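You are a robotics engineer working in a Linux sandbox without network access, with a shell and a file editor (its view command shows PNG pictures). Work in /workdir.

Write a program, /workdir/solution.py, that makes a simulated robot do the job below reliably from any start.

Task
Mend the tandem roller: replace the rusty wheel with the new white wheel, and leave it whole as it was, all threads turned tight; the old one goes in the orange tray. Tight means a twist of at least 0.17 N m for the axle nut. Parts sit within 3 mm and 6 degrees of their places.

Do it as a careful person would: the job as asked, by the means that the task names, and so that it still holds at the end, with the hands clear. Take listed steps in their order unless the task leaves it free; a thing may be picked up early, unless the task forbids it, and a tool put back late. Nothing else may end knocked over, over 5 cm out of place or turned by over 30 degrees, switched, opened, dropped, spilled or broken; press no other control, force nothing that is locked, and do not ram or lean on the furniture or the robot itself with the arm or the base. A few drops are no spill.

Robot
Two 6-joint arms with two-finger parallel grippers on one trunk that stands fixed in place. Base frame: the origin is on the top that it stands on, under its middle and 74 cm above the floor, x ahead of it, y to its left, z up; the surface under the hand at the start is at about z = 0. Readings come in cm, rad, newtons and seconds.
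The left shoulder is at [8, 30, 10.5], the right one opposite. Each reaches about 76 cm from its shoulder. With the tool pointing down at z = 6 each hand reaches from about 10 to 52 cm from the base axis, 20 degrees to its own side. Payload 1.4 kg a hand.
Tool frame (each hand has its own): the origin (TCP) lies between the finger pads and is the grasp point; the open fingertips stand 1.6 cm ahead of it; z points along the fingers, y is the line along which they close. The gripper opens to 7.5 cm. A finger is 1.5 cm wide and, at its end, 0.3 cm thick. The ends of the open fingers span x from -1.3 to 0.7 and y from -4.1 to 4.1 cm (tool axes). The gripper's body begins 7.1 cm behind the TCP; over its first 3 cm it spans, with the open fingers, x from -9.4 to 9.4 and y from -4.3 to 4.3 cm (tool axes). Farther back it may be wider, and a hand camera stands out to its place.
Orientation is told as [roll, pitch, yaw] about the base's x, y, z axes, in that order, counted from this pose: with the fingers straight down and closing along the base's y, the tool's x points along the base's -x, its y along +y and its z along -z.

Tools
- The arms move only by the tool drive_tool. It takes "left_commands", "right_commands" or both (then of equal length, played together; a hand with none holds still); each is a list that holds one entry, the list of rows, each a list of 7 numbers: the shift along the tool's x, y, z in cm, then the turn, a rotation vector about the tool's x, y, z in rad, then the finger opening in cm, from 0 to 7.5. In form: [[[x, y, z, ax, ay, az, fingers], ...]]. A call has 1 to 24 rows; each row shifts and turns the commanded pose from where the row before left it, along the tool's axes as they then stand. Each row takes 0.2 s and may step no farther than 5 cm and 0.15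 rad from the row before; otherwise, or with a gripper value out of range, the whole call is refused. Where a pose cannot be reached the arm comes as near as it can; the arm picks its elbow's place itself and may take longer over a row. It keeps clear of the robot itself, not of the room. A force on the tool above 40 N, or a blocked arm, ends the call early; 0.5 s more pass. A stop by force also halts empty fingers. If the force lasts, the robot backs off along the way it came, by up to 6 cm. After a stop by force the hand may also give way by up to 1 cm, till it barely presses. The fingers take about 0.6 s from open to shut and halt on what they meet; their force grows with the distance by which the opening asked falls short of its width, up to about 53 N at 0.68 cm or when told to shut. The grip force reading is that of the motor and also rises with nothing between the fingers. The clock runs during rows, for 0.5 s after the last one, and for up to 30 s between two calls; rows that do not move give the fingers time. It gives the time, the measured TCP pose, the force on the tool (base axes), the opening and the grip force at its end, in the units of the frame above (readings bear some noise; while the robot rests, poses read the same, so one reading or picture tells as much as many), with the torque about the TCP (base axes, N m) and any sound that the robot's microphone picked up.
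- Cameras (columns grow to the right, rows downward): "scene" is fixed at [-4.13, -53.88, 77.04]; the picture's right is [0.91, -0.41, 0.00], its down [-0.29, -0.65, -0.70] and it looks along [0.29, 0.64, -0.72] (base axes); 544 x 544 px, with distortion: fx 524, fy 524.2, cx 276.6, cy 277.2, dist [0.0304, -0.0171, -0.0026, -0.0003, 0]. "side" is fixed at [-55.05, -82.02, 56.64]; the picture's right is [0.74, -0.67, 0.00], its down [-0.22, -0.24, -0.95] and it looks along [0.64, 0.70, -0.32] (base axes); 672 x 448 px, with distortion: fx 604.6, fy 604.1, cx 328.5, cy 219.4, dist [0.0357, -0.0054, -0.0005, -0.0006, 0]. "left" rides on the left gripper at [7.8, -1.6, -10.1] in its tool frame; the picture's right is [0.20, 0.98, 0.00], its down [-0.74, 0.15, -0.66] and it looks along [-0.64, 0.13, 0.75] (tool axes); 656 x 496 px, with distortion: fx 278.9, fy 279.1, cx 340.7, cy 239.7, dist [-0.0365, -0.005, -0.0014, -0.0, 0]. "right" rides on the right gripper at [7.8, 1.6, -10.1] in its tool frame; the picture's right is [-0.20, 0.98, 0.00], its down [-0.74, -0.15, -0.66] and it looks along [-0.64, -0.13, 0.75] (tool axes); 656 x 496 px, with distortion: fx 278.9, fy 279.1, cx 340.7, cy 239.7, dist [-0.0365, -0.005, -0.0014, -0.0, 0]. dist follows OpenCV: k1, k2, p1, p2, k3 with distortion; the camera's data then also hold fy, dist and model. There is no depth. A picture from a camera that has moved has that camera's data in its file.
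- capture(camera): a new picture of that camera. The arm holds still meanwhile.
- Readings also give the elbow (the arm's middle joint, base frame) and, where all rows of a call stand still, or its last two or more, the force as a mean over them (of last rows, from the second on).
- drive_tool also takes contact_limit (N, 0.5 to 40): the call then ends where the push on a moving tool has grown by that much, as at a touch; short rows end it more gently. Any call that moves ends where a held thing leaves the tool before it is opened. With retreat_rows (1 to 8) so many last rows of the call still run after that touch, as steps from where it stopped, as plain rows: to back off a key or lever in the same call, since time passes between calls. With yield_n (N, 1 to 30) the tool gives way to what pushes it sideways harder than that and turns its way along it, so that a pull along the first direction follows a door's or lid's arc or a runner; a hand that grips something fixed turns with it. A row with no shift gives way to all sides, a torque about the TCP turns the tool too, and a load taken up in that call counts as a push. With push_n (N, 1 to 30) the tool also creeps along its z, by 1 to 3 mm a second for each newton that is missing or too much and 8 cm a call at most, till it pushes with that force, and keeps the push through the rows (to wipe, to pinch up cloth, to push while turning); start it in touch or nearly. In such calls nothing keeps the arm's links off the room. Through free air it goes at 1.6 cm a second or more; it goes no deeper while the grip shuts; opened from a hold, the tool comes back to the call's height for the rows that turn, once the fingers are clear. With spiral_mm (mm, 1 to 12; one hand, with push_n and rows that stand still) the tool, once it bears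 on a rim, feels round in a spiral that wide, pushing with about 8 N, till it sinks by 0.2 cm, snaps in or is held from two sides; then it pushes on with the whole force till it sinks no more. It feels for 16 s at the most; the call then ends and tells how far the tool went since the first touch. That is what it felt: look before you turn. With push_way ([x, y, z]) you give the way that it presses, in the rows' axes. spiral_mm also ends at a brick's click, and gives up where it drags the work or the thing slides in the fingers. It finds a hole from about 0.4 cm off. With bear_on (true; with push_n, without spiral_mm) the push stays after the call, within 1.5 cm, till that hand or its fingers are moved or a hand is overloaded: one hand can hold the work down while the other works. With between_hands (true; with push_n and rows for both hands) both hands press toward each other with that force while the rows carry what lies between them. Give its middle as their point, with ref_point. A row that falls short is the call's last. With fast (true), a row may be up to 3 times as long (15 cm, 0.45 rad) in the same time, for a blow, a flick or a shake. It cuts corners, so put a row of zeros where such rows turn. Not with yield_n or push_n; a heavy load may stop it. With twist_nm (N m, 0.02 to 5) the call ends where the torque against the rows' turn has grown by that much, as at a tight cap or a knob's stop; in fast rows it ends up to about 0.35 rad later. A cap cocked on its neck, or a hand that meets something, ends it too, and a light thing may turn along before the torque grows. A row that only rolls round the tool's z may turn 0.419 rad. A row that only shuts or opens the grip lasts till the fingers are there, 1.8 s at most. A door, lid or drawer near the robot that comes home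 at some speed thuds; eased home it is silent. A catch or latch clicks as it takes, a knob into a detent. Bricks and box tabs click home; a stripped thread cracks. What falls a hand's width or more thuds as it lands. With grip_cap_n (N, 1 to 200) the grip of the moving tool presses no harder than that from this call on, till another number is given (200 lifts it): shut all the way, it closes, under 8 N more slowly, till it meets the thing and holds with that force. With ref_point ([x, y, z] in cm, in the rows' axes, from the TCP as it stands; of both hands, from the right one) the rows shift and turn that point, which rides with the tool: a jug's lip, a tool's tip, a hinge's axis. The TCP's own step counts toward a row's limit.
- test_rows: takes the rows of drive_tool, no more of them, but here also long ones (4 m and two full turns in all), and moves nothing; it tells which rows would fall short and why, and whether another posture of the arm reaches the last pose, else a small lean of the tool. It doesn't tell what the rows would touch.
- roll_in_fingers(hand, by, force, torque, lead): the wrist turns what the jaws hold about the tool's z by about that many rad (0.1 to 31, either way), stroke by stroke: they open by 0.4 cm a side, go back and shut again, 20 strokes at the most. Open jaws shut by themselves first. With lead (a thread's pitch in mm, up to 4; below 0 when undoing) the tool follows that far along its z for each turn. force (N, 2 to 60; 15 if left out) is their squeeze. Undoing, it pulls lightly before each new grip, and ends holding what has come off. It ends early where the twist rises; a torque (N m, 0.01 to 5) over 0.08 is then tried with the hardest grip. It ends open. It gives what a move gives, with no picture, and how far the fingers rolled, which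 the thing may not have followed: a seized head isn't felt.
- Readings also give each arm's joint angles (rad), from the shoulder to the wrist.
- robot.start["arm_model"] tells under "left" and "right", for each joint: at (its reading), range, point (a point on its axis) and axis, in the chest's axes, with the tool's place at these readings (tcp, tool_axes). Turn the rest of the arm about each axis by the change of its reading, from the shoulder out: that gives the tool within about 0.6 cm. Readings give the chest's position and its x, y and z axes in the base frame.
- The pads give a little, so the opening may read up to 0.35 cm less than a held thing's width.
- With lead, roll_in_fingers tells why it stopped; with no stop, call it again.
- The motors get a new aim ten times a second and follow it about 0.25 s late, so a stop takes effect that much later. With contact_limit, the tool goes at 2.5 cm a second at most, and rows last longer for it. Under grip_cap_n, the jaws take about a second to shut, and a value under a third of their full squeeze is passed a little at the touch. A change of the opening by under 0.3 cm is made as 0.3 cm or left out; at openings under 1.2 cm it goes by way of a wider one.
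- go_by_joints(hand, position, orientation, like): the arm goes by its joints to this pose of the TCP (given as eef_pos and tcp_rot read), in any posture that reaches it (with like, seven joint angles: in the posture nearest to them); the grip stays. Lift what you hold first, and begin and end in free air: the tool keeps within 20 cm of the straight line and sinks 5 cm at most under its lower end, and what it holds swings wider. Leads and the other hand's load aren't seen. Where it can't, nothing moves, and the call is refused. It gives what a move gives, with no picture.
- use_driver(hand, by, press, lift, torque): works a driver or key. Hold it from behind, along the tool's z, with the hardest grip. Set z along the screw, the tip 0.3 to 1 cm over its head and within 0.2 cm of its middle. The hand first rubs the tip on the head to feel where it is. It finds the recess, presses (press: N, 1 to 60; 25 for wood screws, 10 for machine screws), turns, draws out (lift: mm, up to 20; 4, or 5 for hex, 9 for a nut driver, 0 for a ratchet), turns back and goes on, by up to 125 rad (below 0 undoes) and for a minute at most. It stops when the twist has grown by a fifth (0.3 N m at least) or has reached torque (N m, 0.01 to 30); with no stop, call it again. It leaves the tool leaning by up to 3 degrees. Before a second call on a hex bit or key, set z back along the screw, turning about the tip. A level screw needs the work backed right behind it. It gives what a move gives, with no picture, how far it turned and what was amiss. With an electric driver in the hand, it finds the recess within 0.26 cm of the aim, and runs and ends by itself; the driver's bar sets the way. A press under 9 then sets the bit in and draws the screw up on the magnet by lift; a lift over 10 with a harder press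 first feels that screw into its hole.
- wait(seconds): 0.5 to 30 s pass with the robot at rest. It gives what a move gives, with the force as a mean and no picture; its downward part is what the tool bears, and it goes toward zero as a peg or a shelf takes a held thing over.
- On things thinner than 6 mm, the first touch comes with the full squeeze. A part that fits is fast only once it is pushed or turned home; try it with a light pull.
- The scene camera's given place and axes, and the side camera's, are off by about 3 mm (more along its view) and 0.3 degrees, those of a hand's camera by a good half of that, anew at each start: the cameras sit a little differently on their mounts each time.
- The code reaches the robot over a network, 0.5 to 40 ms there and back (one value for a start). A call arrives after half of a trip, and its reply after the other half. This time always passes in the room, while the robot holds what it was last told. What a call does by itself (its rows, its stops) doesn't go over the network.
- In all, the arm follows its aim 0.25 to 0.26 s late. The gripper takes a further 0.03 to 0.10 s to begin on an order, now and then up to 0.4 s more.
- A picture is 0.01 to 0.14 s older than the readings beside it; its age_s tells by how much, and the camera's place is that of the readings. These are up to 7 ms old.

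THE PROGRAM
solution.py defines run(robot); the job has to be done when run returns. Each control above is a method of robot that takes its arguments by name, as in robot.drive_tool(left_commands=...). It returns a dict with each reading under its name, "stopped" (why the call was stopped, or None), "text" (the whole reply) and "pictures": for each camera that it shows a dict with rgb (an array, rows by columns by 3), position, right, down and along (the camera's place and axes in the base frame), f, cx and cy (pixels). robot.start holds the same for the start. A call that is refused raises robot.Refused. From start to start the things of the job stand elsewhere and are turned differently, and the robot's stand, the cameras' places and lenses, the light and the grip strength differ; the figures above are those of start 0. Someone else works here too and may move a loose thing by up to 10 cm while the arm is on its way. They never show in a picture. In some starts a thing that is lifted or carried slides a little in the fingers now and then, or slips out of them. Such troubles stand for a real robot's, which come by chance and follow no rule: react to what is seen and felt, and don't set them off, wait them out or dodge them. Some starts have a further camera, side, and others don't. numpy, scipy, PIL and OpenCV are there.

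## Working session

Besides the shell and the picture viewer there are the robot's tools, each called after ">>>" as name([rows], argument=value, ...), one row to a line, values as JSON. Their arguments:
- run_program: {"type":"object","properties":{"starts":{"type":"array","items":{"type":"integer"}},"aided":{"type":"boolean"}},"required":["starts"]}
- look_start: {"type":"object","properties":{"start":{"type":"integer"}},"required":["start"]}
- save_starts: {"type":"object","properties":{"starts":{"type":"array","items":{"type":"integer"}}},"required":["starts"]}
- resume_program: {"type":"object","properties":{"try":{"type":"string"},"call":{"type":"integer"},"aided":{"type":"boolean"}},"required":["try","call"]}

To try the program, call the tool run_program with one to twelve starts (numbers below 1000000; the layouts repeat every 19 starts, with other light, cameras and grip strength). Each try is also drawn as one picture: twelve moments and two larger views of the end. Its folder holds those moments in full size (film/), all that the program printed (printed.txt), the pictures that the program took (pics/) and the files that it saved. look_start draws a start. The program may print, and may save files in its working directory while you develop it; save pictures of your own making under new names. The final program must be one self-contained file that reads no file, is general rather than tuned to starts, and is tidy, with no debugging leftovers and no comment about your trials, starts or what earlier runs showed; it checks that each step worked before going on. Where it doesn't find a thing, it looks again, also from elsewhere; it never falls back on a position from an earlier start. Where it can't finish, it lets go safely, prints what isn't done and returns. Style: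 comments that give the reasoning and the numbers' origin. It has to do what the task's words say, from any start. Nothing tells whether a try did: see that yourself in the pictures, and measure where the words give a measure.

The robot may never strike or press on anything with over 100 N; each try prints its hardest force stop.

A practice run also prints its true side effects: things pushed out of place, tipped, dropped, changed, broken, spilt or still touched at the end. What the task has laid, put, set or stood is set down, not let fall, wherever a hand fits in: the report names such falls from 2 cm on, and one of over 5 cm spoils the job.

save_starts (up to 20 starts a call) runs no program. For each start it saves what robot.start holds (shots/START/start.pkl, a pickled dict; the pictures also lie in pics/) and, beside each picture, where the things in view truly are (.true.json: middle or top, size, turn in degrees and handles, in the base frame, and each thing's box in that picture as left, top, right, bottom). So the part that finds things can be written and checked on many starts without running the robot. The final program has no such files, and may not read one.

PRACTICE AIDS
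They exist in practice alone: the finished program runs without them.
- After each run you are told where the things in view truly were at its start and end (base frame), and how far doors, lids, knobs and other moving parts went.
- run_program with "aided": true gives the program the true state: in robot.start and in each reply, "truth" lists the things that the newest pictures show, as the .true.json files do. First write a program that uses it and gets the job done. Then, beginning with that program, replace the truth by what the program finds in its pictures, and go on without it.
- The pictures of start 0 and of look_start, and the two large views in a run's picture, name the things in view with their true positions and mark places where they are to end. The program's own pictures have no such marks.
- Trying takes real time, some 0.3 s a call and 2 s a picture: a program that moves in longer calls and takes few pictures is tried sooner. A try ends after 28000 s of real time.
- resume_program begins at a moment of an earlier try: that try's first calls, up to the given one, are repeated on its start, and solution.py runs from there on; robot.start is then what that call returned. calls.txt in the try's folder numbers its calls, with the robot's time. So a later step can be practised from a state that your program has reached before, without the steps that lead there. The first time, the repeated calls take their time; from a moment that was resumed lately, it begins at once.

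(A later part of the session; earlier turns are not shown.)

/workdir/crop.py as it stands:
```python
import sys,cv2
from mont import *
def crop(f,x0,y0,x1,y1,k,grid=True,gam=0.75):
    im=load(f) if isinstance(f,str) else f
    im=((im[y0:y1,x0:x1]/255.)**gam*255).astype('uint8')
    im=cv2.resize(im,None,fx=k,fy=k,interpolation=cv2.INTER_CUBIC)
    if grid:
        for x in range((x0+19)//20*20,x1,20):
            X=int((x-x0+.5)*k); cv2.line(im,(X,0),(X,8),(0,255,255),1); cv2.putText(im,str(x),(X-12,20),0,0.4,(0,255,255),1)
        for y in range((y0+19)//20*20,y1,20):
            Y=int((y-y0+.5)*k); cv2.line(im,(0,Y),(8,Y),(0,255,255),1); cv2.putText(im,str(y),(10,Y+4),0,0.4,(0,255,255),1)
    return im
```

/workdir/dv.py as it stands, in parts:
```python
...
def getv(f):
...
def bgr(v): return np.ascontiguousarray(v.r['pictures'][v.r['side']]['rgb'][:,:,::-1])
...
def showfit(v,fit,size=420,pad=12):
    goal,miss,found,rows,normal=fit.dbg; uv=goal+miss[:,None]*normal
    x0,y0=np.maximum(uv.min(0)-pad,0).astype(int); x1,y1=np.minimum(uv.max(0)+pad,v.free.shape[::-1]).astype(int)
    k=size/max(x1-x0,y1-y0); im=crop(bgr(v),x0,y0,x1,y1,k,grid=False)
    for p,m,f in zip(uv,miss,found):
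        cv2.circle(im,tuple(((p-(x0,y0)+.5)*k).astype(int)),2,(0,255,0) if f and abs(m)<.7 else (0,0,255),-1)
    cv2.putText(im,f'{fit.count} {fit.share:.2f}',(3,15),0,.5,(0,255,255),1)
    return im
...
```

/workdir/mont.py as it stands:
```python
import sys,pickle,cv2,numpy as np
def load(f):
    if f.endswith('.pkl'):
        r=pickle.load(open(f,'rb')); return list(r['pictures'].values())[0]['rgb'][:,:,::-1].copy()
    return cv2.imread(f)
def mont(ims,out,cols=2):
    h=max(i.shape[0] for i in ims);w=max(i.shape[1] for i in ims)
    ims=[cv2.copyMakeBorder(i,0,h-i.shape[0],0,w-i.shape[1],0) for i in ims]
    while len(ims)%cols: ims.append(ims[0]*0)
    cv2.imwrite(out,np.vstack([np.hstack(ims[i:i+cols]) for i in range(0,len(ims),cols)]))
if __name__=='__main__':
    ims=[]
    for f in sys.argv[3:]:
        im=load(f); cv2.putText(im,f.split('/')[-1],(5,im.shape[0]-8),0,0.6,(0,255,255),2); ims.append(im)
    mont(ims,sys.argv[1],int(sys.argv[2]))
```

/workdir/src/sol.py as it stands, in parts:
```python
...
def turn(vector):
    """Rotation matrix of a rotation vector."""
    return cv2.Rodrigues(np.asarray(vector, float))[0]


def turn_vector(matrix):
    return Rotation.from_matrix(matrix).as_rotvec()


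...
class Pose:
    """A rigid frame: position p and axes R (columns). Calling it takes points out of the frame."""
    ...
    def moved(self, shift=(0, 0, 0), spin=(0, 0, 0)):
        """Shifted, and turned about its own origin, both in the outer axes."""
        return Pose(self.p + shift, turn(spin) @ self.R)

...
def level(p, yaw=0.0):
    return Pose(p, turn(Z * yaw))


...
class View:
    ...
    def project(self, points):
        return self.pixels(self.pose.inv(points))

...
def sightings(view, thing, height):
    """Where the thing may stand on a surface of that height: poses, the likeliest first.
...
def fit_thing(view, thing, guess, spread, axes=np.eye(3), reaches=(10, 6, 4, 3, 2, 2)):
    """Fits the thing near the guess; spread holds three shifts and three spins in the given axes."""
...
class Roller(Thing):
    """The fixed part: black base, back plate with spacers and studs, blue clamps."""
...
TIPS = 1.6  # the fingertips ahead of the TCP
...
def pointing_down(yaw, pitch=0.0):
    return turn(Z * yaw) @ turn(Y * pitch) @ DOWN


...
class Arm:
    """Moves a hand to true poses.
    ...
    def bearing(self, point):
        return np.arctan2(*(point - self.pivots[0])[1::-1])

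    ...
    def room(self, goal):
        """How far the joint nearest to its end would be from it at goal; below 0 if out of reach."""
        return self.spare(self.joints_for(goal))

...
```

```bash
cd /workdir && cat dv.py; echo "#9"; grep -E "^\[(13[6-9]|14[0-9]|15[0-9]) " runs/023_start9/log.txt | grep -v travel| cut -c1-170
```

```text
import pickle,sys,glob
sys.path.insert(0,'/workdir/src')
from sol import *
from crop import crop
from mont import mont,load
np.set_printoptions(linewidth=200,suppress=True,precision=2)
def getv(f):
    r=pickle.load(open(f,'rb')); v=View(r['pictures'][r['side']]); v.r=r
    if 'cam' in r:
        v.pose=Pose(*r['cam']); v.table=r['table']; v.job=pickle.loads(r['job']); v.O=v.job.roller.pose
        v.free=np.unpackbits(r['free'])[:v.free.size].reshape(v.free.shape)
        v.arm={a.side:a for a in v.job.arms}.get(r['side'])
    else:
        v.mount=Pose(*r['mount']); v.tool=Pose(*r['pose']); v.pose=v.tool*v.mount; v.O=Pose(*r['O'])
    return v
def ray(v,u,w):
    p=np.array([[[u,w]]],float)
    K=np.array([[v.f[0],0,v.c[0]],[0,v.f[1],v.c[1]],[0,0,1]])
    x=cv2.undistortPoints(p,K,v.dist)[0,0]
    return v.pose.R@np.r_[x,1]
def onz(v,u,w,z):
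    d=ray(v,u,w); return v.pose.p+d*(z-v.pose.p[2])/d[2]
def bgr(v): return np.ascontiguousarray(v.r['pictures'][v.r['side']]['rgb'][:,:,::-1])
def overlay(v,curves,box,k,gam=0.75):
    x0,y0,x1,y1=box
    im=crop(bgr(v),x0,y0,x1,y1,k,gam=gam)
    for c in curves:
        for u,w in v.project(c): cv2.circle(im,(int((u-x0+.5)*k),int((w-y0+.5)*k)),1,(0,0,255),-1)
    return im
def showfit(v,fit,size=420,pad=12):
    goal,miss,found,rows,normal=fit.dbg; uv=goal+miss[:,None]*normal
    x0,y0=np.maximum(uv.min(0)-pad,0).astype(int); x1,y1=np.minimum(uv.max(0)+pad,v.free.shape[::-1]).astype(int)
    k=size/max(x1-x0,y1-y0); im=crop(bgr(v),x0,y0,x1,y1,k,grid=False)
    for p,m,f in zip(uv,miss,found):
        cv2.circle(im,tuple(((p-(x0,y0)+.5)*k).astype(int)),2,(0,255,0) if f and abs(m)<.7 else (0,0,255),-1)
    cv2.putText(im,f'{fit.count} {fit.share:.2f}',(3,15),0,.5,(0,255,255),1)
    return im
def circ(c,r,n=40):
    a=np.arange(n)*2*np.pi/n; return np.array(c)+r*np.c_[np.cos(a),np.sin(a),0*a]
#9
[138 285s] look right 131 0.98 corr [ 0.01  0.03 -0.15] [-0.1  0.   0.1] at [-0.08 -3.67  7.25] yaw 60 tilt 0.6 w 4.74
[138 285s]    held rusty wheel 66 0.75 [-0.05 -3.62  5.49] tilt 0.4 yaw 60.2 [-0.07 -0.    1.76] x [-0.03 -0.   -0.01  0.   -0.    0.  ] true [ 0.  -3.6  5.4] tilt 0 yaw 
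[138 285s] go right [  0.07 -23.51   6.16] 15 tilt 0
[139 288s] !! ['stopped in row 6 (right hand): the held thing left the tool; the commanded pose is now the measured one']
[140 288s] PRINT Trouble: the right hand stopped in row 6 (right hand): the held thing left the tool; the commanded pose is now the measured one.
[140 288s] RECOVER right rusty wheel
[141 289s]    jaws 6.3 [  0.01 -14.22   6.93] yaw 36 tilt 0.2 w 6.27 g 0.1 F [0.1, -0.1, -0.2] T 0.0
[142 290s] go right [ -2.75 -24.33   9.  ] 16 tilt 0
[144 293s] look right 83 0.8 corr [-0.11  0.06  0.16] [ 0.3 -0.1  0.4] at [ -2.81 -24.33   9.32] yaw 17 tilt 0.8 w 7.46
[144 293s]    seen orange tray 72 1.0 [  0.13 -23.51  -0.14] tilt 0.6 yaw 0.2 1.0 true [  0.  -23.5   0. ] tilt 0 yaw -90.0
[144 293s] go right [  0.07 -14.2    4.2 ] 66 tilt 0
[146 297s] look right 105 0.9 corr [ 0.03 -0.14  0.  ] [-0.2 -0.1 -0.4] at [  0.26 -14.24   6.85] yaw 65 tilt 0.3 w 6.27
[146 297s]    NOT rusty wheel 10 0.11 [  0.28 -14.25   2.35] tilt 0.2 yaw 36.1 0.0 true [-6.7 -8.2 -0.2] tilt 16 yaw -108.0
[147 297s] overview scene
[147 297s] go right [  6.34 -31.08  12.17] 0 tilt 1
[149 300s] overview scene
[150 300s] overview side
[150 300s] go left [-6.38 26.32 14.  ] -6 tilt 0
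[152 303s] look left 118 0.91 corr [0.07 0.07 0.16] [-0.1 -0.5 -0.1] at [-6.4  26.37 14.29] yaw -6 tilt 1.4 w 3.84
[153 303s] overview scene
[153 303s] go left [-11.24  14.9   14.  ] -40 tilt 0
[155 305s] look left 65 0.81 corr [-0.06  0.06 -0.  ] [-0.1  0.1  0.1] at [-11.55  15.    13.89] yaw -41 tilt 0.3 w 3.84
[156 305s] overview scene
[156 305s] go left [-19.7    8.87  14.  ] -69 tilt 0
[158 307s] look left 80 0.84 corr [ 0.01  0.08 -0.08] [0.1 0.3 0.1] at [-20.02   9.05  13.73] yaw -69 tilt 0.5 w 3.84
[159 307s] overview scene
[159 307s] go right [ -6.48 -29.48  14.  ] 6 tilt 0
[159 307s] go left [ 6.43 27.87 11.39] 0 tilt 1
```

```bash
cd /workdir && cat mont.py crop.py | head -40; python3 - <<'EOF'
from dv import *
ims=[]
for d in ('023_start12','023_start15'):
    fs=sorted(glob.glob(f'runs/{d}/v*_scene.pkl'))[:7]
    for i,f in enumerate(fs):
        v=getv(f); R=Roller()
        gs=sightings(v,R,0.0)
        fits=[fit_thing(v,R,g*fl,(1,1,.001,1e-4,1e-4,.05),reaches=(5,3,2,2)) for g in gs for fl in (Pose(),level((1.2,0,0),np.pi))]
        print(d,f[-14:],[(g.p[:2],round(g.score,2)) for g in gs],[(x.count,round(x.share,2)) for x in fits])
        if i in(0,3,6): ims.append(bgr(v)[60:420,100:500])
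cv2.imwrite('tmp/a.png',np.vstack([np.hstack(ims[:3]),np.hstack(ims[3:])]))
EOF
```

```text
import sys,pickle,cv2,numpy as np
def load(f):
    if f.endswith('.pkl'):
        r=pickle.load(open(f,'rb')); return list(r['pictures'].values())[0]['rgb'][:,:,::-1].copy()
    return cv2.imread(f)
def mont(ims,out,cols=2):
    h=max(i.shape[0] for i in ims);w=max(i.shape[1] for i in ims)
    ims=[cv2.copyMakeBorder(i,0,h-i.shape[0],0,w-i.shape[1],0) for i in ims]
    while len(ims)%cols: ims.append(ims[0]*0)
    cv2.imwrite(out,np.vstack([np.hstack(ims[i:i+cols]) for i in range(0,len(ims),cols)]))
if __name__=='__main__':
    ims=[]
    for f in sys.argv[3:]:
        im=load(f); cv2.putText(im,f.split('/')[-1],(5,im.shape[0]-8),0,0.6,(0,255,255),2); ims.append(im)
    mont(ims,sys.argv[1],int(sys.argv[2]))
import sys,cv2
from mont import *
def crop(f,x0,y0,x1,y1,k,grid=True,gam=0.75):
    im=load(f) if isinstance(f,str) else f
    im=((im[y0:y1,x0:x1]/255.)**gam*255).astype('uint8')
    im=cv2.resize(im,None,fx=k,fy=k,interpolation=cv2.INTER_CUBIC)
    if grid:
        for x in range((x0+19)//20*20,x1,20):
            X=int((x-x0+.5)*k); cv2.line(im,(X,0),(X,8),(0,255,255),1); cv2.putText(im,str(x),(X-12,20),0,0.4,(0,255,255),1)
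        for y in range((y0+19)//20*20,y1,20):
            Y=int((y-y0+.5)*k); cv2.line(im,(0,Y),(8,Y),(0,255,255),1); cv2.putText(im,str(y),(10,Y+4),0,0.4,(0,255,255),1)
    return im
023_start12 0001_scene.pkl [(array([32.  , 11.25]), np.float64(0.24)), (array([ 4.25, 27.25]), np.float64(0.16))] [(80, 1.0), (61, 0.71), (5, 0.17), (1, 0.03)]
023_start12 0004_scene.pkl [(array([31.25, 11.25]), np.float64(0.24)), (array([ 3.75, 27.25]), np.float64(0.16))] [(46, 0.62), (53, 0.68), (5, 0.16), (2, 0.06)]
023_start12 0006_scene.pkl [(array([31.25, 11.25]), np.float64(0.23)), (array([ 5.  , 27.25]), np.float64(0.16))] [(44, 0.65), (47, 0.71), (3, 0.11), (3, 0.12)]
023_start12 0008_scene.pkl [(array([ 4.75, 27.  ]), np.float64(0.16))] [(2, 0.07), (8, 0.32)]
023_start12 0011_scene.pkl [(array([32.  , 11.25]), np.float64(0.24)), (array([ 4.25, 27.25]), np.float64(0.16))] [(80, 1.0), (60, 0.7), (5, 0.17), (2, 0.06)]
023_start12 0013_scene.pkl [(array([32. , 11.5]), np.float64(0.24)), (array([ 4.25, 27.25]), np.float64(0.16))] [(80, 1.0), (60, 0.7), (5, 0.17), (1, 0.03)]
023_start12 0015_scene.pkl [(array([32.  , 11.25]), np.float64(0.24)), (array([ 4.25, 27.25]), np.float64(0.16))] [(80, 1.0), (60, 0.7), (4, 0.14), (1, 0.03)]
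023_start15 0001_scene.pkl [(array([33.25,  0.25]), np.float64(0.21)), (array([15.5 , 23.25]), np.float64(0.15))] [(38, 0.47), (62, 0.74), (8, 0.31), (6, 0.2)]
023_start15 0004_scene.pkl [(array([33.25,  0.25]), np.float64(0.18))] [(47, 0.75), (45, 0.68)]
023_start15 0006_scene.pkl [(array([33.25,  0.25]), np.float64(0.18)), (array([15. , 21.5]), np.float64(0.15))] [(49, 0.75), (46, 0.7), (3, 0.08), (6, 0.14)]
023_start15 0008_scene.pkl [] []
023_start15 0011_scene.pkl [(array([33.25,  0.25]), np.float64(0.21))] [(44, 0.54), (60, 0.71)]
023_start15 0013_scene.pkl [(array([33.25,  0.25]), np.float64(0.2)), (array([15.5 , 23.25]), np.float64(0.15))] [(44, 0.54), (60, 0.71), (8, 0.32), (6, 0.21)]
023_start15 0015_scene.pkl [(array([33.25,  0.25]), np.float64(0.2)), (array([ 54.  , -41.25]), np.float64(0.16)), (array([15.5 , 23.25]), np.float64(0.15))] [(44, 0.54), (59, 0.7), (11, 0.18), (20, 0.31), (8, 0.32), (6, 0.2)]
```

View /workdir/tmp/a.png

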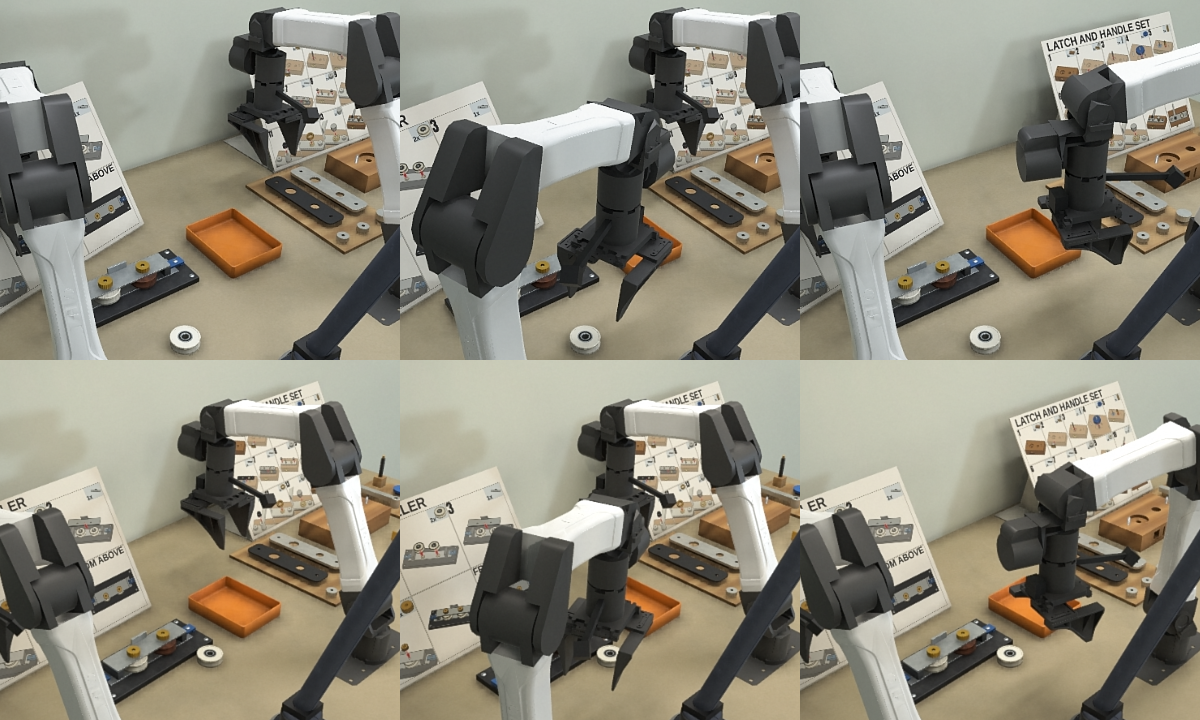

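```bash
cd /workdir && python3 - <<'EOF'
from dv import *
ims=[]
v=getv('runs/023_start8/v0148_right.pkl'); arm=v.arm; part=arm.part; v.free=v.whole; tool=arm.pose
print(arm.held.p, arm.mount.p)
for shift, swivel in [(0, 0), (0.5, 0), (-0.5,0)]:
    guess = tool * Pose(Z * (TIPS + shift), turn(Y * swivel)) * Pose(-Z * TIPS) * arm.held
    fit = fit_thing(v, part, guess, (0.3, 0.05, 0.3, 0.01, 0.1, 0.01), tool.R); print(fit.count,fit.share,fit.x)
    if shift==0: ims.append(showfit(v,fit,360,30))
v=getv('runs/023_start9/v0146_right.pkl'); ims.append(cv2.resize(bgr(v),None,fx=.73,fy=.73))
v=getv('runs/023_start9/v0149_scene.pkl'); u=v.project(np.array([26.1,-7.2,1.4])).astype(int); ims.append(crop(bgr(v),u[0]-45,u[1]-45,u[0]+45,u[1]+45,4,grid=False))
mont(ims,'tmp/a.png',3)
EOF
```

```text
[-0.03  0.    1.83] [ 7.84  1.36 -9.81]
51 0.5795454545454546 [-0.    0.01 -0.1   0.   -0.03  0.  ]
33 0.375 [-0.18  0.   -0.23  0.   -0.02  0.  ]
53 0.6022727272727273 [ 0.11  0.02  0.29  0.   -0.01  0.  ]
```

View /workdir/tmp/a.png

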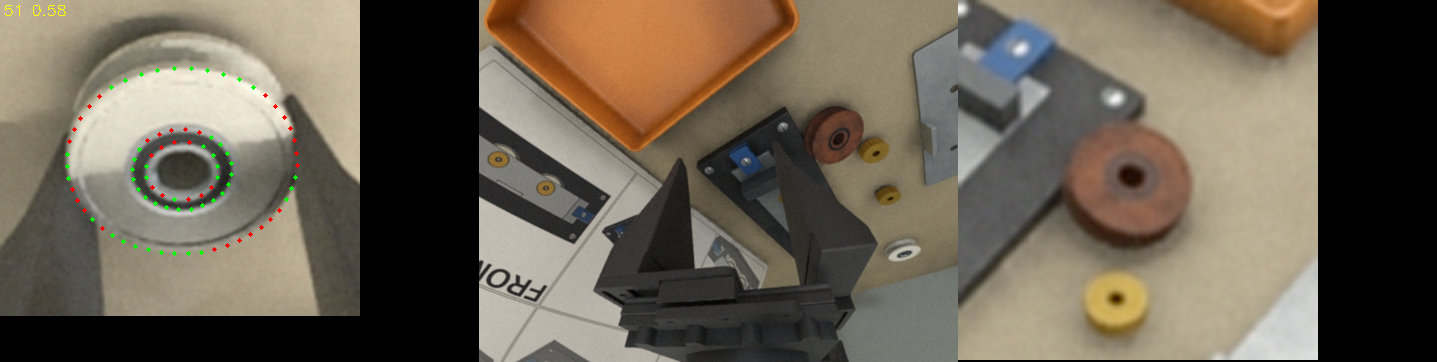

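```bash
cd /workdir && cat > solution.py <<'EOF'
import sys
sys.path.insert(0, '/workdir/src')
from sol import *
def run(robot):
    arm = Arm(robot, 'right'); out = open('map.txt', 'w'); why = {}
    for twist in (-1.6, 0, 1.6):
        print('twist', twist, 'rows x=0..44, cols y=24..-44', file=out)
        for x in range(0, 45, 4):
            line = ''
            for y in range(24, -45, -4):
                p = np.array([x, y, 2.0]); goal = Pose(p, pointing_down(arm.bearing(p) + twist))
                if arm.room(goal) < 0.04: line += ' '; continue
                mid = np.r_[(arm.pivots[0] + 30 * turn(Z * arm.bearing(p)) @ X)[:2], 12]
                poses = [arm.pose, Pose(mid, pointing_down(arm.bearing(p) + twist / 2)), goal.moved(Z * 6), goal]
                rows = [[*map(float, (a.inv * b).p), *map(float, turn_vector((a.inv * b).R)), 5.0] for a, b in zip(poses, poses[1:])]
                t = robot.test_rows(right_commands=[rows])['text']
                k = '.' if 'every row' in t else 'B' if "robot's body" in t else 'O' if 'other arm' in t else 'S'
                if 'row 1' in t and 'row 3' not in t: k = k.lower()
                why[k] = t; line += k
            print(f'{x:3d} {line}', file=out, flush=True)
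    for k, t in why.items(): print(k, t[:330], file=out)
EOF
```

```text
(no output)
```

>>> run_program(starts=[0], aided=true)

```text
start 0: the program ran to its end; ended at 17 s after 535 calls; force stops 0; side effects: none; picture: runs/024_start0/film.png
truly, at the start (base frame, cm): white wheel middle [32.8, 4.6, 2.4], turned -90.0 degrees; white wheel middle [18.0, 23.2, 0.8], turned -49.0 degrees; side plate middle [33.5, 1.0, 4.1], turned -90.0 degrees; axle nut middle [32.8, 4.6, 4.2], turned -90.0 degrees; axle nut middle [32.8, -2.6, 4.2], turned -90.0 degrees; rusty wheel middle [32.8, -2.6, 2.4], turned -90.0 degrees; orange tray top [32.8, -22.5, 0.4], turned -90.0 degrees; orange tray middle [32.8, -22.5, 1.5], turned -90.0 degrees; plate gasket middle [35.8, -43.5, 2.0], turned 0.0 degrees; parts board middle [33.8, -46.5, 0.9], turned -90.0 degrees; plate nut middle [22.0, -40.7, 1.5], turned -90.0 degrees; backplate middle [35.8, -50.7, 2.1], turned 0.0 degrees; plate nut middle [22.0, -46.3, 1.5], turned -90.0 degrees; thumb turn middle [22.0, -52.1, 1.9], turned -90.0 degrees; leaflet middle [59.7, 1.9, 13.3], turned -90.0 degrees; door offcut middle [37.8, -69.0, 3.2], turned -90.0 degrees
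truly, at the end (base frame, cm): white wheel middle [32.8, 4.6, 2.4], turned -90.0 degrees; white wheel middle [18.0, 23.2, 0.8], turned -49.0 degrees; side plate middle [33.5, 1.0, 4.1], turned -90.0 degrees; axle nut middle [32.8, 4.6, 4.2], turned -90.0 degrees; axle nut middle [32.8, -2.6, 4.2], turned -90.0 degrees; rusty wheel middle [32.8, -2.6, 2.4], turned -90.0 degrees; orange tray top [32.8, -22.5, 0.4], turned -90.0 degrees; orange tray middle [32.8, -22.5, 1.5], turned -90.0 degrees; plate gasket middle [35.8, -43.5, 2.0], turned 0.0 degrees; parts board middle [33.8, -46.5, 0.9], turned -90.0 degrees; plate nut middle [22.0, -40.7, 1.5], turned -90.0 degrees; backplate middle [35.8, -50.7, 2.1], turned 0.0 degrees; plate nut middle [22.0, -46.3, 1.5], turned -90.0 degrees; thumb turn middle [22.0, -52.1, 1.9], turned -90.0 degrees; leaflet middle [59.7, 1.9, 13.3], turned -90.0 degrees; door offcut middle [37.8, -69.0, 3.2], turned -90.0 degrees
```

```bash
cd /workdir && cat runs/024_start0/map.txt
```

```text
twist -1.6 rows x=0..44, cols y=24..-44
  0  bbbbbbbbbbbbb  BB
  4  Bbbbbbbbbbbbb BBB
  8  SB.BBBB..BBBBBBBB
 12  S........BBBBBBBB
 16   ..........BBBBB.
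 20   S...............
 24   S...............
 28    ...............
 32    S..............
 36     S.............
 40      S............
 44       S...........
twist 0 rows x=0..44, cols y=24..-44
  0    bbbbbbbbbbb BBB
  4   bbbbbbbbbbbbBBBB
  8   S..BBBB.BBBBBBBB
 12    .......BBBBBBBB
 16    ........BBBBBB.
 20    S........BBBB..
 24    S..............
 28     S.............
 32     S.............
 36      S............
 40       S...........
 44        SS.........
twist 1.6 rows x=0..44, cols y=24..-44
  0  bbbbbbbbbbbs bBBB
  4  bbbbbbbbbbbb BBBB
  8  bbbbbbBBBBBBBBBBB
 12  SB..BB...BBBBBBBB
 16   .........BBBBB..
 20   O...............
 24   S...............
 28    ...............
 32    S..............
 36     S.............
 40      S............
 44       S...........
b right hand would fall short: row 1, 2, 3 (row 1: the arm would meet the robot's body; short by 0.7 cm and 0.035 rad; no clear posture reaches the last pose from here; it does with the tool turned by [-0.349, 0.384, 0.0] rad about the base axes)
B right hand would fall short: row 2, 3 (row 2: the arm would meet the robot's body; short by 0.4 cm and 0.017 rad; no clear posture reaches the last pose from here; it does with the tool turned by [-0.07, 0.244, 0.0] rad about the base axes)
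S right hand would fall short: row 2 (row 2: joint 4 at its end (1 is at the shoulder); short by 1.3 cm and 0.052 rad; another posture of the arm reaches the last pose)
. every row is in reach
s right hand would fall short: row 1, 2, 3 (row 1: joint 4, 6 at its end (1 is at the shoulder); short by 31.2 cm and 1.658 rad; no clear posture reaches the last pose from here)
O right hand would fall short: row 2, 3 (row 2: the arm would meet the other arm; short by 1.2 cm and 0.052 rad; another posture of the arm reaches the last pose)
```

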